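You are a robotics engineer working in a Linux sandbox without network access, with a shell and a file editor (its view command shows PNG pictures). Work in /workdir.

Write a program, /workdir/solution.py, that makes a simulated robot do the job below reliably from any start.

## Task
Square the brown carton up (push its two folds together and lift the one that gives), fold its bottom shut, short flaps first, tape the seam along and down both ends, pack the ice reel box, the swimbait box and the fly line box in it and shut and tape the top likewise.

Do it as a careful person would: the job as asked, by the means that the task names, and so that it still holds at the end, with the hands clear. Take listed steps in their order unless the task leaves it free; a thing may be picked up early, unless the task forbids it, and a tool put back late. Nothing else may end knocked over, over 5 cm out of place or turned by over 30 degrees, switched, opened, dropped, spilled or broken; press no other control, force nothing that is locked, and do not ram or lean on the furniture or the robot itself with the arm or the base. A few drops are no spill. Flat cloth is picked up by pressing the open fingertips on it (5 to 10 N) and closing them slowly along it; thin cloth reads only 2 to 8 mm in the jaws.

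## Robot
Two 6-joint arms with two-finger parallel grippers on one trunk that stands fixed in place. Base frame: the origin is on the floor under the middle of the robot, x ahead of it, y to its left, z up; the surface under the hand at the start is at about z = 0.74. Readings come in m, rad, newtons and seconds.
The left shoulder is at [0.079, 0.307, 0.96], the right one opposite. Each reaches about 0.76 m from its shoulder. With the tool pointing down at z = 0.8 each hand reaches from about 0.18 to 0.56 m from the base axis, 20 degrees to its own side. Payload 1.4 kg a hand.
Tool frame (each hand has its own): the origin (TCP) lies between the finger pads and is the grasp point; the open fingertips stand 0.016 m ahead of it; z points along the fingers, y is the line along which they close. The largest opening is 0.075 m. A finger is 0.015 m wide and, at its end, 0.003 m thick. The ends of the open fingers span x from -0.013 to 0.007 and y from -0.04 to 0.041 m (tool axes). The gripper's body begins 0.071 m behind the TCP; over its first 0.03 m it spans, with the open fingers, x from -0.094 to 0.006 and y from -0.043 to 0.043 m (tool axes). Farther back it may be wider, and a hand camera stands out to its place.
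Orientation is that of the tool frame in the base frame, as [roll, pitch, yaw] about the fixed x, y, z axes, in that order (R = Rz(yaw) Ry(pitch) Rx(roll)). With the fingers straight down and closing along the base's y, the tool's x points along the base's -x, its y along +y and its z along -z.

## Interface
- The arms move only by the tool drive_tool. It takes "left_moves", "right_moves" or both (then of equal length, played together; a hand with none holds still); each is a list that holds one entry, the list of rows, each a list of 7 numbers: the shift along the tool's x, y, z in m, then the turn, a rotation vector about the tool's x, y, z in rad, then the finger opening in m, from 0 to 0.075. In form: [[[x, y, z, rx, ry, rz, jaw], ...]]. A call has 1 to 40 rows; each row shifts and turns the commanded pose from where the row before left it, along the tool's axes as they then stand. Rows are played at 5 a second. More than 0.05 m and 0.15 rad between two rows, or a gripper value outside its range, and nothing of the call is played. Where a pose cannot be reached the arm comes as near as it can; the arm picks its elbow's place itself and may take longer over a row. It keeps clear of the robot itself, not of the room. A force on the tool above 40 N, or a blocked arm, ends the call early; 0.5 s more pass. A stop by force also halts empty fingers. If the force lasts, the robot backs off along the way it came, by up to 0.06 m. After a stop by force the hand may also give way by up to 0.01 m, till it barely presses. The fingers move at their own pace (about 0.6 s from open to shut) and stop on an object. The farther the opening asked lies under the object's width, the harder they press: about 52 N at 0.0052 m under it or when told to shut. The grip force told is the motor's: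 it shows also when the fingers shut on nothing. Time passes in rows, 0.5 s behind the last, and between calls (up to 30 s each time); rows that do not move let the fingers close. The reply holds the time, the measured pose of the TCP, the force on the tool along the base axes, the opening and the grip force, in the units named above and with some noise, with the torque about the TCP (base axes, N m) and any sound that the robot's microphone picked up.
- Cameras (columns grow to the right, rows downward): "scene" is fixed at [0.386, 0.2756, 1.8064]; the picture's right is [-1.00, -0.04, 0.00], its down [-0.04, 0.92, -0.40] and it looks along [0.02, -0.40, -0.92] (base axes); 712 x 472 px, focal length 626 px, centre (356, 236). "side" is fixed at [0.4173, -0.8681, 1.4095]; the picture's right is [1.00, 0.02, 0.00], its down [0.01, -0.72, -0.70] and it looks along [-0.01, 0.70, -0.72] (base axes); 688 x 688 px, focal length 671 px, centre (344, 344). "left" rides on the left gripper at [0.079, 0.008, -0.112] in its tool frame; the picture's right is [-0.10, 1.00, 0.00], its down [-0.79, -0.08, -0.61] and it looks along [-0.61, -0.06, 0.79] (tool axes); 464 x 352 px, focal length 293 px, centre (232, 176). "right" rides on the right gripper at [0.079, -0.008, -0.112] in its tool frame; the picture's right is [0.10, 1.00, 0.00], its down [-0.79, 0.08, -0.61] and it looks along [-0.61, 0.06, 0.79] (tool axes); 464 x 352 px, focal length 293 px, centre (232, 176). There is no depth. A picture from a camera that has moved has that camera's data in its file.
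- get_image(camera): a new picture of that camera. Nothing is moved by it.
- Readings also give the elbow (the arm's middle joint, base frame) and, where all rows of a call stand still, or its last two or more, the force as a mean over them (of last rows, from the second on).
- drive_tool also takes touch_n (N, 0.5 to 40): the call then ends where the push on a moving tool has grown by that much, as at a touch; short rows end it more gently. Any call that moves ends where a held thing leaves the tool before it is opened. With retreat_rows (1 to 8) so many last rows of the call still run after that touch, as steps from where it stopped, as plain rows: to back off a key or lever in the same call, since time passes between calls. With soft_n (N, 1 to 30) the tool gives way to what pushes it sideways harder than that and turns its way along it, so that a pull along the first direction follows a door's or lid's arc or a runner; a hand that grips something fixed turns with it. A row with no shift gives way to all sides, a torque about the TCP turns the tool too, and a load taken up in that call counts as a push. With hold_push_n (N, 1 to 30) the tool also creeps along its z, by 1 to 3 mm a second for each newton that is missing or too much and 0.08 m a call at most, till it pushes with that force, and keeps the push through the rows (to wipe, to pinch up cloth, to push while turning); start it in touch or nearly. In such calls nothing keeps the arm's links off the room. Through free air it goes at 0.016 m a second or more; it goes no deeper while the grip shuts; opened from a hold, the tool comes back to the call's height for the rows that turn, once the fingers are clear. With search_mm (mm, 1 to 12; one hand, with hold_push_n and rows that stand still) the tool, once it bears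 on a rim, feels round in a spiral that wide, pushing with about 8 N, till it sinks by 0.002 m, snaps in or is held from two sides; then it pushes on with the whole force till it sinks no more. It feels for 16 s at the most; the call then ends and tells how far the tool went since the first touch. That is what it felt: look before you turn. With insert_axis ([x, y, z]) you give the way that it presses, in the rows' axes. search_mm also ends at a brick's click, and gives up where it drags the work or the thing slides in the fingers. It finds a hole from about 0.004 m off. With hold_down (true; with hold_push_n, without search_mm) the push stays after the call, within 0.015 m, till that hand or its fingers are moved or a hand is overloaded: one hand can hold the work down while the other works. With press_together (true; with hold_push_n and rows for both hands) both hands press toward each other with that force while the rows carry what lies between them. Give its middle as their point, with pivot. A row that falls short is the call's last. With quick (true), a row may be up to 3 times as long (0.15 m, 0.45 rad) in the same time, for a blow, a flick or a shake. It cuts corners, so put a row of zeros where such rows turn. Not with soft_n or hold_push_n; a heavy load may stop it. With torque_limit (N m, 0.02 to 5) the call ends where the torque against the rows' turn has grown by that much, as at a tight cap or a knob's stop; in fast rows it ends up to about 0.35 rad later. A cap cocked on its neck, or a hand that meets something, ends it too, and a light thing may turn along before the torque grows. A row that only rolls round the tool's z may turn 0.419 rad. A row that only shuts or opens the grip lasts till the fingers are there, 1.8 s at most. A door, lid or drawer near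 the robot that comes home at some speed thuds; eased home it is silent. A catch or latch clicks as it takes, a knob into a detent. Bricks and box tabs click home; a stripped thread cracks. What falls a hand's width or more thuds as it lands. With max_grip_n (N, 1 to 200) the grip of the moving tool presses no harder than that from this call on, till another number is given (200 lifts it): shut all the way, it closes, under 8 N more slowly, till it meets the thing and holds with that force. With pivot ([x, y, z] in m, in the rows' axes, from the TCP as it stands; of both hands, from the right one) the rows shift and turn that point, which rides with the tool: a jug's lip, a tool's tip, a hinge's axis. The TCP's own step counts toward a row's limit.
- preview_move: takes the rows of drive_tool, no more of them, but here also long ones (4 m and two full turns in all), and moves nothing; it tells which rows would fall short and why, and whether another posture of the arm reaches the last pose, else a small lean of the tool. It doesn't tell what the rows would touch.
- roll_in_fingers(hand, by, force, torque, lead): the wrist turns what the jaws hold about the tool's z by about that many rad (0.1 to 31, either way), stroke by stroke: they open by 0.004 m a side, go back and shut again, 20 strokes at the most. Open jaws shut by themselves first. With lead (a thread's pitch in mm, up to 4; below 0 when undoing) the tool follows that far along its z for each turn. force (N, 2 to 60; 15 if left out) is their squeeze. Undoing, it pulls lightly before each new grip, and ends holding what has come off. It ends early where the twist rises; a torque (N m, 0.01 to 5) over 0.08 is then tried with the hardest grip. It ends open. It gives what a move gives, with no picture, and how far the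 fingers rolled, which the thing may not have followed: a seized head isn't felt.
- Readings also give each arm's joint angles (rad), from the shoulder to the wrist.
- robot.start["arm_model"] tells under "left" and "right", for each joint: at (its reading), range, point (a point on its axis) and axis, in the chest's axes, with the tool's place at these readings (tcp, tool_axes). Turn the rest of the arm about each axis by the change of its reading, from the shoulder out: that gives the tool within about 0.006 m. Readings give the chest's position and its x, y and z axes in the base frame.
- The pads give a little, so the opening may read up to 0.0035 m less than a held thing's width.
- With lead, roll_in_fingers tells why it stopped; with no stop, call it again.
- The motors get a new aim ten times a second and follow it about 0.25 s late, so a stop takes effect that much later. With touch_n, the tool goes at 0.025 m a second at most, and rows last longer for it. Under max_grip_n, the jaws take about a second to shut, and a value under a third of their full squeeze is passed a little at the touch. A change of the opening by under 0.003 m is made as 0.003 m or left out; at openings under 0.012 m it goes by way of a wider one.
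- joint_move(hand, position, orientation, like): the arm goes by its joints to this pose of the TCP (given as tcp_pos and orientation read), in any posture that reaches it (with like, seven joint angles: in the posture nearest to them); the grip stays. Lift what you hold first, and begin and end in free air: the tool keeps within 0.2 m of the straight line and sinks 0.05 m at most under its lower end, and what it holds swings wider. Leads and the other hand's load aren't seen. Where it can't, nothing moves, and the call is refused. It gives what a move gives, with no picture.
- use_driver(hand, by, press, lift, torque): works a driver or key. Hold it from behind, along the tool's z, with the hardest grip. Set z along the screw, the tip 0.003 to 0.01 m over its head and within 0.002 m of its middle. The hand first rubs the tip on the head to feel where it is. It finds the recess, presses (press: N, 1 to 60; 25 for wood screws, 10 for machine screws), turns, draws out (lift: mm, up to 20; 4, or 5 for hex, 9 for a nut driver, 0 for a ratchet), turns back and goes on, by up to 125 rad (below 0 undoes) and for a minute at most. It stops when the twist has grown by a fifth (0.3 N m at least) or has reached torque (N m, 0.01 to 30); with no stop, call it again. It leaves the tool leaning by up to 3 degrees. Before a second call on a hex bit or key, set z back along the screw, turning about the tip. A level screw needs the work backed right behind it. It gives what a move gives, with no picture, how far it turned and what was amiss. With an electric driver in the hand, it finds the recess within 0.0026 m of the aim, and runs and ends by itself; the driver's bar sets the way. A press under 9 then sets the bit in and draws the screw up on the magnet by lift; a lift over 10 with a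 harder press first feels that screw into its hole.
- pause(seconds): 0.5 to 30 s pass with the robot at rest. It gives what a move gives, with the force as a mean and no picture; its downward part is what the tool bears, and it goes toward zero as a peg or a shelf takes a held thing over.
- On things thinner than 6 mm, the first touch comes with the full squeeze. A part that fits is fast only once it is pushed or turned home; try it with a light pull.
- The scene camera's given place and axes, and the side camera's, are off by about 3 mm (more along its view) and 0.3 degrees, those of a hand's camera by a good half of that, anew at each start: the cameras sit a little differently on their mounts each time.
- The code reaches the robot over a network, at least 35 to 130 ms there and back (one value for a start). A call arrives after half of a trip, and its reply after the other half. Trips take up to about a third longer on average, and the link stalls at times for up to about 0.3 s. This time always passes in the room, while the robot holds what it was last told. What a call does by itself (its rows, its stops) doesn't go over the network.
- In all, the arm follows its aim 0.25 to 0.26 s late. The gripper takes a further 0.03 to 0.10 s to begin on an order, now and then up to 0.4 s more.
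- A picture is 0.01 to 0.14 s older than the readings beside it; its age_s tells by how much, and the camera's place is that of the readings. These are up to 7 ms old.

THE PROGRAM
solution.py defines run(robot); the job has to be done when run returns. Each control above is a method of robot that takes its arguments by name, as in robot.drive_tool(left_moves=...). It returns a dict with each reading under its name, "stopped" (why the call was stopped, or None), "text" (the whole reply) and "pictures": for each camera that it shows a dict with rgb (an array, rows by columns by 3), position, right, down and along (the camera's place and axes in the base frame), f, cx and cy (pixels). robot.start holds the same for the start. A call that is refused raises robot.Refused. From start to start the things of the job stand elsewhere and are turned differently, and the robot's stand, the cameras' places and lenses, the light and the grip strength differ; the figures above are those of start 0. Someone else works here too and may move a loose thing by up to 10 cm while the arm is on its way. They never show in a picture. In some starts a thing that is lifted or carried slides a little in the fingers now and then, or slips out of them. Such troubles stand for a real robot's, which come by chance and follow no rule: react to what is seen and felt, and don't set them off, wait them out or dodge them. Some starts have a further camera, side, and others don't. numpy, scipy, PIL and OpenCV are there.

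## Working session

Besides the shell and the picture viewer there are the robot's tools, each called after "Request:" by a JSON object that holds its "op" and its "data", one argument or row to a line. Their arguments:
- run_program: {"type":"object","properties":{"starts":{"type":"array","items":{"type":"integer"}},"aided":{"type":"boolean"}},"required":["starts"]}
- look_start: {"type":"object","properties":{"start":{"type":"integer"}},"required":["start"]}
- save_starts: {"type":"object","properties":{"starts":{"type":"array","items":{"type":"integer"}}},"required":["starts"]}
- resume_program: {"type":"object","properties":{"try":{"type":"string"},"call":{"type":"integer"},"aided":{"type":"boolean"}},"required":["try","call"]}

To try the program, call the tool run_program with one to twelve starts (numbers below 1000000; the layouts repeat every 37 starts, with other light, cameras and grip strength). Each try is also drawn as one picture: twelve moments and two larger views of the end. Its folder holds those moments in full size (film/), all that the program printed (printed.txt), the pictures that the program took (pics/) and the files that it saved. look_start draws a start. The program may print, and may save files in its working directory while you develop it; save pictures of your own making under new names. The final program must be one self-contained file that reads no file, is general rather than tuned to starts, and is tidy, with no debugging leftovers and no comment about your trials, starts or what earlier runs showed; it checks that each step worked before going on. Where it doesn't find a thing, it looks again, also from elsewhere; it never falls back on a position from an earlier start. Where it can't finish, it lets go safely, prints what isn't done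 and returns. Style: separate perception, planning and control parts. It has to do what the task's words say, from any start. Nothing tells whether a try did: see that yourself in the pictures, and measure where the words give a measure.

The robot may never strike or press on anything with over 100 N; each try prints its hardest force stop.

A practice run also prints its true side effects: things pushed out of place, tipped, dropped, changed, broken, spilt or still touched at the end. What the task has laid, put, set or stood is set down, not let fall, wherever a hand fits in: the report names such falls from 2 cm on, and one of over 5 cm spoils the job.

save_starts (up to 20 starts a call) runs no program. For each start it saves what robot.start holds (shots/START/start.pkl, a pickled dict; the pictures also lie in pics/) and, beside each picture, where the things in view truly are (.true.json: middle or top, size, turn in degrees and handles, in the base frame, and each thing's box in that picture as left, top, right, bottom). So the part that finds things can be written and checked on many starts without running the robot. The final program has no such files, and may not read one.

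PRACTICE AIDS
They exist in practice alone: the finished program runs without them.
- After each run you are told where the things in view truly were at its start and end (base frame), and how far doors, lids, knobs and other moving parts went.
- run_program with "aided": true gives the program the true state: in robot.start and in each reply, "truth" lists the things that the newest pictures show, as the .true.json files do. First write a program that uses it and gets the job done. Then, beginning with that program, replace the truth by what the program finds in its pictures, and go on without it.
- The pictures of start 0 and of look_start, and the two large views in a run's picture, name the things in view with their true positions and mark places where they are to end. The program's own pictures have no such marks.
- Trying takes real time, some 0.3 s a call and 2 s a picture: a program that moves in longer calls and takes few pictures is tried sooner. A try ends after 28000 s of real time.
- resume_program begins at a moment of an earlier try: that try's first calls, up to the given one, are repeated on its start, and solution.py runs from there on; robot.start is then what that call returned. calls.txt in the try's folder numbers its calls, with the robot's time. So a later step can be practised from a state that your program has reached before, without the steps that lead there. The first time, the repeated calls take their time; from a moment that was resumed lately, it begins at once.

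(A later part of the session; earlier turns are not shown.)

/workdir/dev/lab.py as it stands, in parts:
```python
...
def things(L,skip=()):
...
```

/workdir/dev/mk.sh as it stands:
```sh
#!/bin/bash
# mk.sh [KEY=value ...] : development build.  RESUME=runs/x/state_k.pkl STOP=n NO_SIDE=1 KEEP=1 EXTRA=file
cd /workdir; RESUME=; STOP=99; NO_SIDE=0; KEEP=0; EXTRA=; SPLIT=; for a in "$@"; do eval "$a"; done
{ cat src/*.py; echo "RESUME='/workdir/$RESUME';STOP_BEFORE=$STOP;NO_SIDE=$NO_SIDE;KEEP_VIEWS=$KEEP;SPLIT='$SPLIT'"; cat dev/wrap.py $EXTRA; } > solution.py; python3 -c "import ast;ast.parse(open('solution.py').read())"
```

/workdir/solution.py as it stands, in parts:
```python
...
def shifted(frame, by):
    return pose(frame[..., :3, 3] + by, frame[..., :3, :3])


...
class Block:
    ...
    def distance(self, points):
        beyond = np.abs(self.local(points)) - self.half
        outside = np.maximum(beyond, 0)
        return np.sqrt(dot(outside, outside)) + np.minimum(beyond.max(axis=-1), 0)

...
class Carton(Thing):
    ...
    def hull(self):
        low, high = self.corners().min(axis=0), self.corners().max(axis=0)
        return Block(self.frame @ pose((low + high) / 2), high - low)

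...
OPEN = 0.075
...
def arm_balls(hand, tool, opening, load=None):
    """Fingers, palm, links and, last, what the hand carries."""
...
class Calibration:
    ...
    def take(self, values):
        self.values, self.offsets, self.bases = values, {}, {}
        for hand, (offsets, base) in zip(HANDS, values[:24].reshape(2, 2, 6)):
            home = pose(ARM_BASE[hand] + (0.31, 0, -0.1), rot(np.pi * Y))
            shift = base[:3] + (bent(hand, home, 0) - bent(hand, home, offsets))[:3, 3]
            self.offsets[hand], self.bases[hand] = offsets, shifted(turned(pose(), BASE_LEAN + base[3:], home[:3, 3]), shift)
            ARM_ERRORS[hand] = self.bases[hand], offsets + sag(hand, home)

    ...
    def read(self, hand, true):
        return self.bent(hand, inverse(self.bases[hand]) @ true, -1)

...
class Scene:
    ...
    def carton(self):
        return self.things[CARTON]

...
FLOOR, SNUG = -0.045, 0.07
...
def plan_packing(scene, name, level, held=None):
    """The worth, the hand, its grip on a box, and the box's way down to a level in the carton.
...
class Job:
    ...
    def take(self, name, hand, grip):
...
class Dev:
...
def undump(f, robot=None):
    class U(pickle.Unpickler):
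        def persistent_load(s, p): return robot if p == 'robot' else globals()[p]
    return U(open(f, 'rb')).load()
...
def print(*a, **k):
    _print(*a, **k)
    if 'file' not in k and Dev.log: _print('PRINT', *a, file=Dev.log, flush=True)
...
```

```bash
cd /workdir; grep -n "SPLIT" dev/wrap.py
```

```text
89:    if who not in SPLIT.split(',') or n < 4 or 'travel' in caller(): return _follow(s, paths, *a, **k)
```

```bash
cd /workdir; cat dev/ed.py; cat dev/fits.py | head -40; grep -n "ITEMS *=" -A4 src/22_shapes.py; awk '/===== 8/,0' runs/083_start34/log.txt | cut -c1-200 | head -90
```

```text
import os;os.chdir('/workdir')
import glob
def F(f): return glob.glob('src/'+f+'*')[0] if f[0].isdigit() else f
def sub(f,old,new):
    f=F(f);s=open(f).read();assert s.count(old)==1,(f,old,s.count(old));open(f,'w').write(s.replace(old,new))
def cut(f,a,b,new):
    f=F(f);s=open(f).read();assert s.count(a)==1,(f,a,s.count(a));i=s.index(a);j=s.index(b,i+1) if b else len(s);open(f,'w').write(s[:i]+new+s[j:])
"""library: records(run_dir) -> list of (call, kind, truth, views, thing, args, result); views are rebuilt lazily with views_of"""
import sys,json,glob,pickle,os;sys.path[:0]=['/workdir','/workdir/dev']
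exec(open('/workdir/dev/vis.py').read())
class Stub:
    def __init__(s,f):s.f=f
    def camera(s,c,g):return s.f
def sums(run):
    f=run+'/sums.pkl'
    if not os.path.exists(f): pickle.dump({int(cv2.imread(p).astype(np.int64).sum()):p for p in glob.glob(os.path.abspath(run)+'/pics/*.png')},open(f,'wb'))
    return pickle.load(open(f,'rb'))
def records(run):
    class U(pickle.Unpickler):
        def persistent_load(s,p): return (run,*p[1:]) if isinstance(p,tuple) else globals().get(p)
    out=[];h=open(run+'/fits.pkl','rb')
    while h.peek(1): out.append(U(h).load())
    return out
def views_of(recipes):
    V=[]
    for run,camera,frame,total,pic,arms in recipes:
        f=sums(run)[total];v=View(camera,{**pic,'rgb':cv2.imread(f)[...,::-1]},Stub(frame),[np.float64(a) for a in arms]);v.file=f;V.append(v)
    return V
def crop(view,im,centre,half,scale,w=300):
    c=(view.project(np.array(centre))+.5)*scale;h=half*view.focal/max(view.depth(np.array(centre)),.05)*scale;k=w/(2*h)
    i=cv2.warpAffine(im,np.array([[k,0,-k*(c[0]-h)],[0,k,-k*(c[1]-h)]]),(w,w),flags=cv2.INTER_AREA);cv2.putText(i,os.path.basename(view.file)[:-4],(3,14),0,.45,(0,255,255));return i
def show(views,thing,hiding,half=None,cols=4,w=300,within=.003,out='/workdir/v/a.jpg'):
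    (colour,parts),=thing.parts.items();blocks=moved(thing.frame,parts);ims=[];half=half or 1.2*np.linalg.norm(thing.corners(),axis=1).max()
    for v in views:
        o=Outline(v,blocks,hiding).search(colour,within)
        if len(o.pixels):
            k=max(2,int(w/(2*half*o.scale)));i=crop(v,draw(v,[o],scale=k),thing.frame[:3,3],half,k,w);h,n=agreement([o],o.misses(blocks));cv2.putText(i,f'{h}/{n}',(3,30),0,.45,(0,255,255));ims.append(i)
    sheet(ims[:16],cols,w,out)
if __name__=='__main__':
    run,call=sys.argv[1],int(sys.argv[2]);name=sys.argv[3] if len(sys.argv)>3 else ''
    r=[r for r in records(run) if r[0]==call and name in r[4].name][-1];hiding=r[5][0] if r[1]=='refined' else r[5][1]
    show(views_of(r[3]),r[6],hiding,w=int(sys.argv[4]) if len(sys.argv)>4 else 300)
14:ITEMS = {"ice reel box": ("blue", (0.085, 0.056, 0.04)),
15-         "fly line box": ("yellow", (0.09, 0.052, 0.035)),
16-         "swimbait box": ("green", (0.125, 0.045, 0.03))}
17-HANDLE, ROLL, ROLLER = vec(-0.091, -0.017, 0), vec(0.036, 0.0085, 0), vec(0.1415, -0.0505, 0)
18-ROLLER_RADIUS, GUN_WEIGHT, GUN_WEIGHT_POINT = 0.012, 4.0, vec(0.02, 0, 0)
[357 652s] ===== 8 turning the carton over real=867
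[359 652s]    fit tape gun 57 68 0.84
[359 652s] LOC tape gun (0.521,-0.548,0.769,36) ['sc', 'si'] err[ 2.8  1.2 -0. ] +1.1d tilt0 (stale)
[359 652s]    fit ice reel box 26 30 0.87
[359 652s] LOC ice reel box (0.469,0.352,0.760,137) ['sc', 'si'] err[-0.8  3.2  0. ] +0.4d tilt0 
[359 652s]    fit fly line box 13 20 0.65
[359 652s] LOC fly line box (0.695,0.137,0.757,85) ['sc', 'si'] err[-0.1  3.6  0.5] +1.1d tilt0 
[359 652s]    fit swimbait box 27 31 0.87
[359 652s] LOC swimbait box (0.443,0.252,0.755,149) ['sc', 'si'] err[-0.9  2.5  0. ] -0.3d tilt0 
[360 658s] approach:2605>travel | l[0.682 0.138 0.813] e[-2. -2. -4.] 0.8d F[-2.  1.  2.] g0 
[361 659s] approach:2605>travel | l[0.684 0.139 0.815] e[-0. -1. -2.] 0.3d F[0. 0. 0.] g0 
[364 659s]    fit fly line box 67 82 0.82
[364 659s] LOC fly line box (0.692,0.135,0.757,85) ['sc', 'si', 'le'] err[-2.9  2.4  0.5] +0.6d tilt0 
[365 665s] pull:2650 | l[0.567 0.17  0.815] e[ 1. -0. -2.] 0.3d F[-0. -0. -1.] g0 w87? b 90 90 90 90 t -0 -0? 2 -0 @0.466,-0.135,0.866 y143 t90
[367 665s]    fit fly line box 0 8 0.00
[368 667s] inspect:2454>travel | l[0.43  0.206 0.883] e[ 1. -2. -1.] 0.5d F[ 1. -1. -1.] g0 
[371 667s]    fit fly line box 0 48 0.00
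[371 667s]    find fly line box 19 31 0.61 3
[371 667s] LOC fly line box (0.696,0.137,0.757,83) ['le', 'sc', 'si'] err[0.9 2.7 0.5] -0.0d tilt0 
[372 670s] approach:2605>travel | l[0.685 0.143 0.819] e[0. 3. 2.] 0.8d F[ 1. -1. -0.] g0 
[373 671s] approach:2605>travel | l[0.686 0.14  0.818] e[1. 0. 1.] 0.2d F[-2.  1.  1.] g0 
[376 671s]    fit fly line box 71 84 0.85
[376 671s] LOC fly line box (0.691,0.135,0.757,83) ['sc', 'si', 'le'] err[-3.6  1.4  0.5] +0.4d tilt0 
[377 677s]    MOVED fly line box [0.695, 0.134, 0.757] 83.0 -> [0.648, 0.141, 0.766] 82.0 90
[377 677s] pull:2650 | l[0.565 0.166 0.814] e[ 1. -3. -3.] 0.5d F[-0. -0. -1.] g0 w87? b 90 90 90 90 t -0 -0? 2 -0 @0.466,-0.135,0.866 y143 t90
[379 677s]    fit fly line box 0 8 0.00
[380 680s] inspect:2454>travel | l[0.432 0.206 0.881] e[ 3. -2. -3.] 0.9d F[ 0. -2. -0.] g0 
[381 680s] inspect:2454>travel | l[0.429 0.208 0.884] e[-1. -0.  0.] 0.3d F[ 1. -1. -1.] g0 
[384 680s]    fit fly line box 1 46 0.02
[384 680s]    find fly line box 21 35 0.60 3
[384 680s] LOC fly line box (0.658,0.140,0.757,83) ['le', 'sc', 'si'] err[ 9.8 -1.3 -8.5] +1.4d tilt90 
[385 684s] approach:2605>travel | l[0.65  0.145 0.823] e[1. 2. 5.] 1.0d F[ 1.  0. -1.] g0 
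[386 685s] approach:2605>travel | l[0.647 0.144 0.817] e[-2.  1. -1.] 0.4d F[ 2. -1. -0.] g0 
[389 685s]    fit fly line box 51 86 0.59
[389 685s]    find fly line box 51 86 0.59 3
[389 685s] LOC fly line box (0.654,0.142,0.757,83) ['sc', 'si', 'le'] err[ 5.8  1.  -8.5] +1.1d tilt90 
[390 691s]    MOVED fly line box [0.648, 0.141, 0.766] 82.0 -> [0.546, 0.201, 0.766] 82.0 90
[390 691s] pull:2650 | l[0.54  0.207 0.814] e[-2.  1. -4.] 0.4d F[ 0.  0. -2.] g0 w87? b 90 90 90 90 t -0 -0? 2 -0 @0.466,-0.135,0.866 y143 t90
[392 691s]    fit fly line box 6 10 0.60
[393 693s] inspect:2454>travel | l[0.489 0.317 0.945] e[-2.  0. -5.] 0.7d F[-0.  0. -0.] g0 
[394 694s] inspect:2454>travel | l[0.493 0.317 0.953] e[1. 1. 2.] 0.4d F[-0. -0. -1.] g0 
[397 694s]    fit fly line box 26 58 0.45
[397 694s]    find fly line box 26 58 0.45 3
[397 694s] LOC fly line box (0.552,0.201,0.757,83) ['le', 'sc', 'si'] err[ 6.  -0.3 -8.5] +0.7d tilt90 
[398 699s] approach:2605>travel | l[ 0.326 -0.155  0.967] e[ 4. -5.  3.] 0.4d F[-1.  2.  0.] g0 
[399 700s] approach:2605>travel | l[ 0.321 -0.149  0.96 ] e[-1.  2. -4.] 0.8d F[ 0. -2. -0.] g0 
[400 704s] approach:2605>travel | r[ 0.473 -0.272  0.96 ] e[ 1. -0. -2.] 0.5d F[ 1. -0.  0.] g0 
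[404 704s]    fit brown carton 399 481 0.83
[404 704s] LOC brown carton (0.415,-0.194,0.867,-37) ['sc', 'si', 'le', 'ri'] err[-2.3  0.5  1. ] -0.1d lean2.7 up[-0.  0. -0.  0.]  w87 b 90 90 90 90 t -0 -0 2? -0 @0.466,-0.135,0.866 y143 t90
[405 712s] slide:2686 | l[0.343 0.056 0.962] e[-1.  6. -2.] 0.6d F[ 0.  0. -1.] g0 | r[ 0.379 -0.142  0.96 ] e[ 0.  1. -2.] 0.4d F[ 0. -1. -1.] g0 w87 b 90 90 90 90 t -0 -0 2? -1 @0.461,-0.030,0.866 y
[409 712s]    fit brown carton 371 424 0.88
[409 712s] LOC brown carton (0.384,-0.042,0.867,-77) ['sc', 'si', 'le', 'ri'] err[-1.1  1.7  1. ] +0.5d lean2.9 up[-0. -0. -1.  0.]  w87 b 90 90 90 90 t -0 -0 2? -1 @0.461,-0.030,0.866 y103 t90
[410 720s] approach:2605>travel | l[0.425 0.111 0.952] e[-2.  6.  0.] 1.0d F[-2.  0. -1.] g75 
[411 721s] approach:2605>travel | l[0.428 0.104 0.952] e[ 0. -0. -1.] 0.2d F[-2.  0. -1.] g75 
[412 723s] approach:2605>travel | r[ 0.46  -0.168  0.953] e[ 1. -1. -1.] 0.3d F[-2.  0. -0.] g75 
[416 723s]    fit brown carton 458 515 0.89
[416 723s] LOC brown carton (0.383,-0.043,0.867,-77) ['sc', 'si', 'le', 'ri'] err[-2.1  0.4  1. ] +0.2d lean2.4 up[ 0. -0. -1.  0.]  w87 b 90 90 90 90 t -0 -0 2 -1 @0.461,-0.030,0.866 y103 t90
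[418 734s] squeeze_carry:2783 | l[0.287 0.092 0.928] e[ 1. -1.  2.] 0.5d F[ 1. -1.  0.] g75 | r[ 0.328 -0.177  0.903] e[ 2. -1. -0.] 0.6d F[ 0.  1. -0.] g75 w87 b 90 90 90 90 t -0 -0 2 1 @0.411,-0.026
[420 734s]    fit brown carton 152 175 0.87
[420 734s]    fit brown carton 37 162 0.23
[421 737s] inspect:2454>travel | l[0.321 0.168 0.886] e[-0. -2.  1.] 0.7d F[-1.  1.  0.] g75 
[423 739s] inspect:2454>travel | r[ 0.397 -0.215  0.854] e[1. 2. 1.] 0.5d F[-1. -2. -0.] g75 
[426 739s]    fit brown carton 401 474 0.85
[426 739s]    fit brown carton 402 476 0.84
[426 739s]    fit brown carton 46 486 0.09
[426 739s] LOC brown carton (0.409,-0.022,0.818,-76) ['le', 'ri', 'sc', 'si'] err[-0.8  1.1  0.1] +0.2d lean2.3 up[-0. -0.  0.  0.]  w87 b 90 90 90 90 t -0 -0 2 1 @0.411,-0.026,0.895 y104 t180
[427 743s] approach:2605>travel | l[0.411 0.079 0.943] e[ 1. -1.  0.] 0.3d F[-1.  0. -1.] g0 
[428 747s] approach:2605>travel | r[ 0.447 -0.112  0.939] e[-0.  2. -0.] 0.4d F[ 0.  0. -0.] g0 
[432 747s]    fit brown carton 386 434 0.89
[432 747s] LOC brown carton (0.408,-0.023,0.818,-76) ['sc', 'si', 'le', 'ri'] err[-2.   0.4  0.1] +0.1d lean2.4 up[-0.  0.  0.  1.]  w87 b 90 90 90 90 t -0 -0 2 1? @0.411,-0.026,0.895 y104 t180
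[433 753s] slide:2686 | l[0.365 0.07  0.942] e[ 0. -1. -1.] 0.6d F[-1. -1. -0.] g0 | r[ 0.383 -0.127  0.938] e[ 1.  0. -2.] 0.2d F[ 1.  0. -0.] g0 w87 b 90 90 90 90 t -0 -0 2 1? @0.359,-0.036,0.895 y9
[437 753s]    fit brown carton 376 427 0.88
[437 753s] LOC brown carton (0.356,-0.032,0.818,-80) ['sc', 'si', 'le', 'ri'] err[-2.1  1.3  0.1] +0.4d lean2.4 up[-0. -0.  0.  1.]  w87 b 90 90 90 90 t -0 -0 2 1? @0.359,-0.036,0.895 y99 t180
[438 756s] approach:2605>travel | l[0.409 0.111 0.934] e[ 1.  0. -1.] 0.3d F[-2. -0.  1.] g75 
[439 758s] approach:2605>travel | r[ 0.443 -0.146  0.934] e[ 1. -1. -1.] 0.3d F[-3. -0.  0.] g75 
[443 758s]    fit brown carton 459 508 0.90
[443 758s] LOC brown carton (0.357,-0.032,0.818,-80) ['sc', 'si', 'le', 'ri'] err[-1.8  0.7  0.1] +0.4d lean2.5 up[-0. -0.  0.  1.]  w87 b 90 90 90 90 t -0 -0 2 1 @0.359,-0.036,0.895 y99 t180
[445 769s] squeeze_carry:2783 | l[0.334 0.15  0.904] e[ 1. -2.  0.] 0.4d F[ 0. -0. -1.] g75 | r[ 0.328 -0.105  0.898] e[2. 0. 1.] 0.5d F[ 1.  1. -1.] g75 w87 b 90 90 90 90 t 1 2 1 1 @0.344,0.017,0.792
[447 769s]    fit brown carton 156 175 0.89
[447 769s]    fit brown carton 31 181 0.17
[448 772s] inspect:2454>travel | l[0.306 0.195 0.819] e[-1. -1. -1.] 1.0d F[1. 0. 1.] g75 
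[450 774s] inspect:2454>travel | r[ 0.282 -0.104  0.899] e[1. 0. 0.] 0.3d F[-0. -0. -1.] g75 
[453 774s]    fit brown carton 420 520 0.81
[453 774s]    fit brown carton 419 522 0.80
[453 774s]    fit brown carton 286 494 0.58
[453 774s] LOC brown carton (0.420,0.021,0.792,-90) ['le', 'ri', 'sc', 'si'] err[-0.9  0.5  0.3] +0.4d lean2.6 up[1. 0. 1. 1.]  w87 b 90? 90 90 90 t 1 2 1 1 @0.344,0.017,0.792 y90 t90
[454 776s] pause (0.5,) w87 b 90? 90 90 90 t 1 2 1 1 @0.344,0.017,0.792 y90 t90
[454 776s] ===== 9 packing the ice reel box real=1024
[455 782s] pinch_carry:2733>travel | r[ 0.268 -0.439  1.04 ] e[ 2.  3. -0.] 0.3d F[0. 0. 0.] g75 
[456 786s] approach:2605>travel | l[0.344 0.083 0.953] e[0. 2. 0.] 0.5d F[ 1. -1.  1.] g30 
```

```bash
cd /workdir; cat src/25_clearance.py; cat src/40_scene.py
```

```text
# ----------------------------------------------------------------------------------------------
# The robot's shape and its clearance. Arms are sets of balls, obstacles are blocks
# ----------------------------------------------------------------------------------------------

OPEN = 0.075
FINGER_BALLS = np.array(
    [(x, 0.002, 0.012, 0.004) for x in (-0.009, 0.001)]
    + [(x, 0.003, -0.002, 0.005) for x in (-0.018, -0.008, 0.001)]
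    + [(x, 0.005, -0.02, 0.007) for x in (-0.031, -0.016, -0.001)]
    + [(x, 0.008, -0.04, 0.009) for x in (-0.05, -0.027, -0.004)]
    + [(x, 0.011, -0.064, 0.012) for x in (-0.09, -0.062, -0.034, -0.006)])
PALM_BALLS = np.array(
    [(x, y, -0.083, 0.016) for x in (-0.082, -0.044, -0.008) for y in (-0.03, 0, 0.03)]
    + [(-0.044, 0, -0.11, 0.031), (-0.044, 0, -0.14, 0.031), (-0.085, 0, -0.11, 0.018)]
    + [(x, 0, -0.123, 0.009) for x in (0, 0.02, 0.04, 0.06)] + [(0.085, 0, -0.123, 0.018)])
LINK_RADII = vec(0.036, 0.036, 0.045, 0.04, 0.04, 0.04, 0.04, 0.05, 0.04, 0.04, 0.04, 0.05)
LIMB_ENDS = (15, 30, 39, 42, 47, 49, 55, 59)
FINGERS, PALM, LINKS, UPPER_LINK = slice(0, 30), slice(30, 47), slice(47, 59), slice(55, 59)
TABLE_BLOCK = Block(pose((0.6, 0, TABLE - 0.25)), (1.0, 2.4, 0.5))
TRUNK = [Block(pose((0, 0, 0.83)), (0.32, 0.88, 0.07)), Block(pose((-0.02, 0, 1.3)), (0.09, 0.09, 1.0))]
PLINTHS = [Block(pose(base - 0.06 * Z), (0.09, 0.09, 0.1)) for base in ARM_BASE.values()]


def with_radii(points, radii):
    return np.concatenate([points, np.broadcast_to(radii[:, None], points.shape[:-1] + (1,))], axis=-1)


def moved_balls(frame, balls):
    return with_radii(apply(frame, balls[:, :3]), balls[:, 3])


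def arm_balls(hand, tool, opening, load=None):
    """Fingers, palm, links and, last, what the hand carries."""
    finger = FINGER_BALLS + (0, opening / 2, 0, 0)
    joints, (shoulder, elbow, wrist, centre) = arm_posture(hand, tool)
    motor = centre + 0.035 * swung(Z, swung(X, Y, joints[..., 0]), joints[..., 1:4].sum(axis=-1) - np.pi / 2)
    links = [centre, motor] + [wrist + share * (elbow - wrist) for share in np.linspace(0, 1, 6)]
    links += [elbow + share * (shoulder - elbow) for share in (0.25, 0.5, 0.75, 1)]
    balls = [moved_balls(tool, np.vstack([finger, finger * (1, -1, 1, 1), PALM_BALLS])),
             with_radii(np.stack(links, axis=-2), LINK_RADII)]
    return np.concatenate(balls + ([] if load is None else [moved_balls(tool, load)]), axis=-2)


def clearance(balls, blocks):
    gaps = [(block.distance(balls[..., :3]) - balls[..., 3]).min(axis=-1) for block in blocks]
    return np.min(gaps, axis=0) if gaps else np.ones(balls.shape[:-2])


def spacing(first, second):
    """Smallest gap between two sets of balls."""
    a, b = first[..., :3], second[..., :3]
    squares = dot(a, a)[..., None] + dot(b, b)[..., None, :] - 2 * a @ np.swapaxes(b, -1, -2)
    return (np.sqrt(np.abs(squares)) - first[..., 3, None] - second[..., None, :, 3]).min(axis=(-1, -2))


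def own_room(balls):
    """How far an arm and its load stay from the robot's body and from the arm's own upper part."""
    outer = np.delete(balls, np.arange(LINKS.start, LINKS.stop), axis=-2)
    return np.min([clearance(balls, TRUNK) - 0.004, clearance(outer, PLINTHS) - 0.015,
                   spacing(outer, balls[..., UPPER_LINK, :]) - 0.02], axis=0)


def joint_line(start, end, step=0.04):
    count = int(np.ceil(np.abs((end - start) * (1, 1, 1, 0.6, 0.5, 0.4)).max() / step)) + 1
    return np.linspace(start, end, count + 1)[1:]


def shortened(line, tools_along, is_open, random, rounds=150):
    """A way by the joints with its detours cut, a few joints at a time."""
    def length(joints):
        tools = tools_along(joints)
        distance, angle = gap(tools[:-1], tools[1:])
        return np.sum(distance * (1 + 10 * np.maximum(tools[1:, 2, 3] - 1.05, 0)) + 0.1 * angle)

    for _ in range(rounds):
        first, last = np.sort(random.choice(len(line), 2, replace=False))
        part = line[first:last + 1]
        trial = part + random.choice([0, 0.4, 1], 6) * (np.linspace(part[0], part[-1], len(part)) - part)
        if length(trial) < length(part) - 0.002 and is_open(trial):
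            line[first:last + 1] = trial
    return line


def free_path(hand, start, goal, rooms, wanted=0.025, attempts=1500):
    """Tool poses along a way by the joints that keeps all of rooms(tools) over the wanted clearance, or None.

    Close to either end the way may be as tight as that end is.
    """
    def tools_along(line):
        return base @ arm_forward(hand, line)[0]

    def is_open(line):
        tools = tools_along(line)
        need = np.min([least + 0.25 * np.maximum(gap(tools, end)[0] - 0.03, -0.008)[:, None] for end, least in tight], axis=0)
        ahead = dot(apply(tools, WRIST_IN_TOOL) - ARM_BASE[hand], swung(X, Y, line[:, 0]))
        return ahead.min() > 0.08 and np.all(rooms(tools) >= np.minimum(need, wanted))

    base, offsets = ARM_ERRORS[hand]
    low, high = JOINT_LOW + offsets, JOINT_HIGH + offsets
    ends = [np.clip(arm_posture(hand, inverse(base) @ tool)[0], low + 0.02, high - 0.02) for tool in (start, goal)]
    tight = [(tool, rooms(tool)) for tool in (start, goal, *map(tools_along, ends))]
    if is_open(joint_line(*ends)):
        return [*tools_along(joint_line(*ends)), goal]
    random, trees = np.random.default_rng(0), [[[end]] for end in ends]
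    for attempt in range(attempts):
        grown, other = trees[attempt % 2], trees[1 - attempt % 2]
        branch = grown[random.integers(len(grown))]
        step = random.normal(size=6) * (0.5, 0.5, 0.5, 1, 1, 1) - (0, 0.3, 0.2, 0, 0, 0)
        joints = np.clip(branch[-1] + step * random.choice([0.1, 0.3, 0.6]), low + 0.1, high - 0.1)
        if is_open(joint_line(branch[-1], joints)):
            grown.append(branch + [joints])
            for twig in sorted(other, key=lambda b: np.linalg.norm(b[-1] - joints))[:2]:
                if is_open(joint_line(joints, twig[-1])):
                    way = (grown[-1] + twig[::-1])[::1 - 2 * (attempt % 2)]
                    line = np.vstack([way[0], *map(joint_line, way, way[1:])])
                    return [*tools_along(shortened(line, tools_along, is_open, random)[1:]), goal]
    return None

# ----------------------------------------------------------------------------------------------
# Planning: the scene, and the rating of moves. A worth is the least margin of any joint, in rad,
# or the least clearance, with a centimetre counted as a quarter of a radian
# ----------------------------------------------------------------------------------------------

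AMPLE, PER_METRE, LEAST = 0.4, 25, 0.04


class Mishap(Exception):
    """A step has gone wrong; it may be tried again."""


class Moved(Mishap):
    """A thing has turned out to be elsewhere."""


class NoWay(Mishap):
    """The arms cannot do a step with the things where they are."""


class Stuck(Exception):
    """A step cannot be done."""


class Scene:
    """What is known of the table and of the things on it."""

    def __init__(self):
        self.things, self.table = {}, None

    @property
    def carton(self):
        return self.things[CARTON]

    def put(self, thing):
        self.things[thing.name] = thing

    def having(self, *things):
        """A copy of the scene in which these things are otherwise."""
        twin = copy.copy(self)
        twin.things = {**self.things, **{thing.name: thing for thing in things}}
        return twin

    def without(self, *names):
        twin = copy.copy(self)
        twin.things = {name: thing for name, thing in self.things.items() if name not in names}
        return twin

    def blocks(self, *but):
        """The things as obstacles, a carton as its hull."""
        groups = [[thing.hull()] if name == CARTON else thing.blocks(0.008 * (name == LEAFLET))
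                  for name, thing in self.things.items() if name not in but]
        return sum(groups, [])

    def hiding(self, name):
        """What may hide a thing from a camera."""
        return TRUNK + PLINTHS + [block for other, thing in self.things.items() if other != name
                                  for block in thing.blocks()]

    def inland(self, points):
        """How far points lie within the table's edges."""
        return -(points[..., :2] @ self.table[:, :2].T + self.table[:, 2]).max(axis=-1)


def attitudes(tilts, step=20):
    """Tool orientations with the fingers leaning by these angles from straight down, every way round."""
    tilt, azimuth, roll = grid(np.array(tilts) * DEG, *[np.arange(0, 360, step) * DEG] * 2)
    along, level = swung(-Z, swung(X, Y, azimuth), tilt), swung(Y, -X, azimuth)
    return tool_axes(along, swung(level, cross(along, level), roll))[(tilt > 0) | (azimuth == 0)]


def worth(hand, tools, opening, blocks, load=None, slack=0.0, score=None):
    """The worth of each candidate; tools are stacked by moment, then by candidate. Slack adds to the clearance."""
    tools = np.asarray(tools)
    reach = reach_margin(hand, tools).min(axis=0)
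    score = np.minimum(reach - 0.6 * np.maximum(reach - AMPLE / 2, 0), AMPLE if score is None else score)
    for moment in tools:
        keep = np.flatnonzero(score > 0)
        for part in np.array_split(keep, len(keep) // 500 + 1) if len(keep) else ():
            balls = arm_balls(hand, moment[part], opening, load)
            room = np.minimum(clearance(balls, blocks) + slack, own_room(balls) / 2)
            score[part] = np.minimum(score[part], PER_METRE * room)
    return score


def best(score, what):
    index = np.unravel_index(np.argmax(score), np.shape(score))
    if np.asarray(score)[index] < LEAST:
        raise NoWay("the arms find no way to " + what)
    return index if len(index) > 1 else index[0]


def some(places, what):
    if not len(places):
        raise NoWay("there is no place " + what)
    return places


def best_plan(planner, choices):
    """The best plan that a planner makes for any of these choices. A plan begins with its worth."""
    plans, failure = [], None
    for choice in choices:
        try:
            plans.append(planner(choice))
        except Mishap as mishap:
            failure = mishap
    if not plans:
        raise failure
    return max(plans, key=lambda plan: plan[0])


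def planned_worth(planner, *arguments):
    """The worth of what a planner makes of its task; zero where it finds no way."""
    try:
        return planner(*arguments)[0]
    except Mishap:
        return 0


def apart(first, second):
    """The worth of the gap between the two arms."""
    return 5 * (spacing(first[..., 1::2, :], second[..., 1::2, :]) - 0.025)


def best_pair(tools, scores, openings, what, count=40):
    """For each hand the index of its candidate, so that both are good and the arms stay apart."""
    picks, balls = {}, {}
    for hand in HANDS:
        order = np.argsort(-scores[hand])[:max(np.sum(scores[hand] > scores[hand].max() / 2), 1)]
        picks[hand] = order[np.unique(np.int32(np.linspace(0, 1, count) ** 2 * (len(order) - 1)))]
        balls[hand] = arm_balls(hand, np.asarray(tools[hand])[:, picks[hand]], openings[hand])
    gaps = np.min([apart(left[:, None], right) for left, right in zip(*balls.values())], axis=0)
    left, right = (scores[hand][picks[hand]] for hand in HANDS)
    score = np.minimum(np.minimum.outer(left, right), gaps) + 0.02 * np.add.outer(left, right)
    return {hand: picks[hand][index] for hand, index in zip(HANDS, best(score, what))}, score.max()


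class Stroke:
    """Tool poses in turn, each with the force that a point of the tool is to push with there."""

    def __init__(self, hand, tools, forces=(0, 0, 0), points=TIP):
        self.hand, self.tools = hand, np.asarray(tools)
        self.forces, self.points = (np.broadcast_to(values, (len(tools), 3)) for values in (forces, points))

    def moved(self, shift):
        return Stroke(self.hand, shift @ self.tools, self.forces @ shift[:3, :3].T, self.points)

    def aims(self):
        return [pressing(self.hand, *moment) for moment in zip(self.tools, self.forces, self.points)]
```

```bash
cd /workdir; awk '/===== 10/,0' runs/083_start34/log.txt | cut -c1-170 | grep -v "travel" | head -40; echo ------; awk -F'[[ ]' '$2>=468 && $2<=482' runs/083_start11/log.txt | cut -c1-260
```

```text
[492 832s] ===== 10 packing the fly line box real=1099
[496 837s]    fit fly line box 35 70 0.50
[496 837s]    find fly line box 34 70 0.49 3
[496 837s] LOC fly line box (0.547,0.187,0.757,83) ['sc', 'si', 'le'] err[  1.3 -14.2  -8.5] +1.0d tilt90 
[497 839s] take:2621 | l[0.545 0.166 0.768] e[-0. -1.  1.] 0.4d F[-0.  1.  1.] g75 f11:bw+2 f11:btf-3 w87 b 90 90? 90 90 t 1 1 1 1 @0.345,0.014,0.792 y134 t90
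[498 843s] fingers left 34.8mm 10.4N
[499 845s] fingers left 74.8mm 0.1N
PRINT trying again: the grip has missed the fly line box
[500 846s] withdraw:2338 | l[0.544 0.163 0.766] e[-0. -2. -0.] 0.3d F[ 2.  1. -1.] g75 f11:bw+1 f11:btf-3 | r[ 0.269 -0.437  1.04 ] e[ 2.  2. -0.] 0.3d F[-0. -0. -1.] g75
[501 848s] withdraw:2346 | l[0.546 0.186 0.85 ] e[-1. -1. -3.] 0.5d F[-1.  0. -0.] g75 w87 b 90 90? 90 90 t 1 1 1 1 @0.342,0.013,0.792 y134 t90
[504 852s]    fit brown carton 142 153 0.93
[504 852s] LOC brown carton (0.395,0.070,0.792,-45) ['sc', 'si'] err[-1.3  2.8  0.3] +0.3d lean0.7 up[ 1. -0. -0.  1.]  w87 b 90? 90? 90? 90 t 1? 1 1 1 @0.342,0.013,0.792
[507 852s]    fit brown carton 142 154 0.92
[507 852s]    fit brown carton 142 154 0.92
[513 862s]    fit brown carton 354 395 0.90
[513 862s]    fit brown carton 354 395 0.90
[513 862s] LOC brown carton (0.393,0.070,0.792,-45) ['ri', 'le', 'sc', 'si'] err[-1.8  1.7  0.3] +0.6d lean1.7 up[1. 0. 2. 1.]  w87 b 90 90 90 90? t 1 1 1 1 @0.342,0.013,
[513 862s] FLAPS (0.393,0.070,0.792,-45) err[-1.8  1.7  0.3] +0.6d lean1.7 up[1. 0. 2. 1.]  w87 b 90 90 90 90? t 1 1 1 1 @0.342,0.013,0.792 y134 t90
[513 862s]    fit tape gun 56 67 0.84
[513 862s] LOC tape gun (0.521,-0.548,0.769,36) ['sc', 'si'] err[ 3.  1. -0.] +1.0d tilt0 (stale)
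[513 862s]    fit fly line box 4 5 0.80
[513 862s] LOC fly line box (0.547,0.187,0.757,83) ['sc', 'si'] err[ -1.7 -14.2  -8.5] -2.0d tilt90 
[513 862s]    fit swimbait box 18 18 1.00
[513 862s] LOC swimbait box (0.443,0.252,0.755,149) ['sc', 'si'] err[-0.9  2.5  0. ] -0.3d tilt0 
[517 868s]    fit fly line box 31 68 0.46
[517 868s]    find fly line box 33 86 0.38 3
[517 868s] LOC fly line box (0.552,0.180,0.757,85) ['sc', 'si', 'le'] err[  3.4 -21.3  -8.5] +0.4d tilt90 
[518 870s] take:2621 | l[0.551 0.187 0.769] e[-2. -1.  2.] 0.9d F[-0.  1.  1.] g75 w87 b 90 90 90 90? t 1 1 1 1 @0.342,0.013,0.792 y134 t90
[519 874s]    MOVED fly line box [0.549, 0.201, 0.766] 85.0 -> [0.554, 0.2, 0.766] 85.0 90
[519 874s] fingers left 34.4mm 9.4N
[520 876s] fingers left 74.4mm 0.1N
PRINT trying again: the grip has missed the fly line box
[521 877s] withdraw:2338 | l[0.552 0.185 0.766] e[-0. -1. -0.] 0.3d F[-1. -0. -1.] g74 | r[ 0.531 -0.113  0.962] e[-1.  0. -2.] 0.2d F[ 1.  0. -1.] g75 w87 b 90 90 90 90?
[522 879s] withdraw:2346 | l[0.552 0.184 0.856] e[ 0. -1.  1.] 0.3d F[-4.  1. -0.] g74 w87 b 90 90 90 90? t 1 1 1 1 @0.342,0.013,0.792 y134 t90
[526 886s]    fit brown carton 141 152 0.93
[526 886s] LOC brown carton (0.395,0.070,0.792,-45) ['sc', 'si'] err[-1.3  2.7  0.3] +0.4d lean0.7 up[ 1. -0. -0.  1.]  w87 b 90? 90 90? 90? t 1? 1 1 1 @0.342,0.013,0.792
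[529 886s]    fit brown carton 140 151 0.93
[529 886s]    fit brown carton 140 151 0.93
[535 896s]    fit brown carton 358 402 0.89
[535 896s]    fit brown carton 358 402 0.89
------
[468 823s] put_in:2967 | l[0.307 0.054 0.792] e[-0. -1.  1.] 0.3d F[-0.  0. -0.] g51 f11:ftf+2 P16:rtf-1 held[-0.  3. -3.] w87 b 90 90 90 90 t -0 1 -1 1 @0.283,0.018,0.792 y135 t90
[469 825s]    MOVED fly line box [0.309, 0.053, 0.779] -44.0 -> [0.309, 0.049, 0.765] -42.0 0
[469 825s] fingers left 58.5mm 0.1N
[470 828s] put_in:2972 | l[0.317 0.067 0.978] e[-1. -1. -0.] 0.2d F[ 1. -1.  1.] g59 w87 b 90 90 90 90 t -0 1 -1 1 @0.280,0.016,0.792 y135 t90
[472 830s] pause (0.5,) w87 b 90 90 90 90 t -0 1 -1 1 @0.280,0.016,0.792 y135 t90
[472 830s] ===== 11 packing the swimbait box real=1111
[473 834s]    MOVED fly line box [0.309, 0.049, 0.765] -42.0 -> [0.308, 0.044, 0.765] -40.0 0
[473 834s] approach:2605>travel | l[0.275 0.264 0.817] e[-0.  1. -1.] 0.6d F[2. 1. 1.] g75 
[476 834s]    fit swimbait box 123 123 1.00
[476 834s] LOC swimbait box (0.314,0.265,0.755,1) ['sc', 'si', 'le'] err[-1.5 -1.1  0. ] -0.5d tilt0 
[477 836s]    MOVED ice reel box [0.357, 0.089, 0.766] -42.0 -> [0.356, 0.084, 0.766] -42.0 3
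[477 836s]    MOVED fly line box [0.308, 0.044, 0.765] -40.0 -> [0.307, 0.04, 0.765] -40.0 0
[477 836s]    ! ['stopped in row 4 (left hand): the force on the tool passed its limit at 52 N (the readings are from after the stop); the commanded pose is now the measured one']
[478 836s] withdraw:2338 | l[0.271 0.259 0.781] e[ 3.  2. -1.] 1.1d F[ 0. -0.  1.] g75 | r[ 0.474 -0.123  0.938] e[0. 0. 0.] 0.1d F[ 1. -0. -1.] g30 w87 b 90? 90? 90? 90? t -0 1 -1 1 @0.280,0.005,0.792 y137 t90
[479 839s] withdraw:2346 | l[0.257 0.321 0.843] e[ 2.  1. -2.] 1.7d F[-0. -1. -0.] g75 w87 b 90? 90? 90? 90? t -0 1 -1 1 @0.280,0.005,0.792 y137 t90
[480 841s] clear_hands:2586>travel | l[0.264 0.44  1.041] e[-2. -1.  1.] 1.8d F[ 0.  0. -1.] g75 
[481 845s] clear_hands:2586>travel | r[ 0.151 -0.534  0.961] e[ 0. -1.  1.] 0.5d F[ 0. -0.  1.] g30 
```

```bash
cd /workdir; bash dev/mk.sh >/dev/null; cat > /tmp/a.py <<'E'
exec(open('solution.py').read()); Dev.log=open('/dev/null','w')
job=undump('runs/083_start11/state_11.pkl')[0]; job.rig.calibration.take(job.rig.calibration.values)
sc=job.scene;np.set_printoptions(precision=3,suppress=True)
name='swimbait box'
level = FLOOR + max(job.packed.values())
w,hand,grip,way=plan_packing(sc,name,level)
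box=sc.things[name];tool=box.frame@grip
print(w,hand);print(tool);print(sc.carton.frame)
for h in (0,.02,.055):
    t=shifted(tool,h*Z);b=arm_balls(hand,t,OPEN)
    d=sc.carton.hull().distance(b[:,:3])-b[:,3];k=np.argsort(d)[:4];print(h,k,d[k],b[k])
print(sc.carton.hull().frame,sc.carton.hull().half)
E
python3 /tmp/a.py; ls runs/083_start11/film runs/083_start11/pics | tail -30; grep -n "^47[2-9]" runs/083_start11/calls.txt | cut -c1-200
```

```text
0.20043809000284857 left
[[-0.996 -0.007 -0.087  0.275]
 [-0.007  1.    -0.001  0.263]
 [ 0.087  0.    -0.996  0.763]
 [ 0.     0.     0.     1.   ]]
[[ 0.711  0.704  0.     0.332]
 [-0.704  0.711  0.     0.073]
 [ 0.     0.     1.     0.792]
 [ 0.     0.     0.     1.   ]]
0 [28 24 29 20] [-0.002 -0.001  0.004  0.004] [[0.315 0.215 0.824 0.012]
 [0.306 0.218 0.801 0.009]
 [0.287 0.215 0.826 0.012]
 [0.308 0.221 0.78  0.007]]
0.02 [28 24 29 20] [-0.002 -0.001  0.004  0.004] [[0.315 0.215 0.844 0.012]
 [0.306 0.218 0.821 0.009]
 [0.287 0.215 0.846 0.012]
 [0.308 0.221 0.8   0.007]]
0.055 [28 24 29 20] [-0.002 -0.001  0.004  0.004] [[0.315 0.215 0.879 0.012]
 [0.306 0.218 0.856 0.009]
 [0.287 0.215 0.881 0.012]
 [0.308 0.221 0.835 0.007]]
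[[ 0.711  0.704  0.     0.332]
 [-0.704  0.711  0.     0.073]
 [ 0.     0.     1.     0.83 ]
 [ 0.     0.     0.     1.   ]] [0.116 0.078 0.09 ]
711_side.json
711_side.png
712_left.json
712_left.png
723_scene.json
723_scene.png
724_side.json
724_side.png
725_right.json
725_right.png
727_scene.json
727_scene.png
728_side.json
728_side.png
730_right.json
730_right.png
732_left.json
732_left.png
736_scene.json
736_scene.png
737_side.json
737_side.png
738_right.json
738_right.png
747_scene.json
747_scene.png
748_side.json
748_side.png
749_right.json
749_right.png
472:472 829.5 s pause
473:473 833.7 s drive_tool
474:474 833.8 s get_image
475:475 834.0 s get_image
476:476 834.1 s get_image
477:477 835.7 s drive_tool
478:478 836.5 s drive_tool
479:479 838.8 s drive_tool
```

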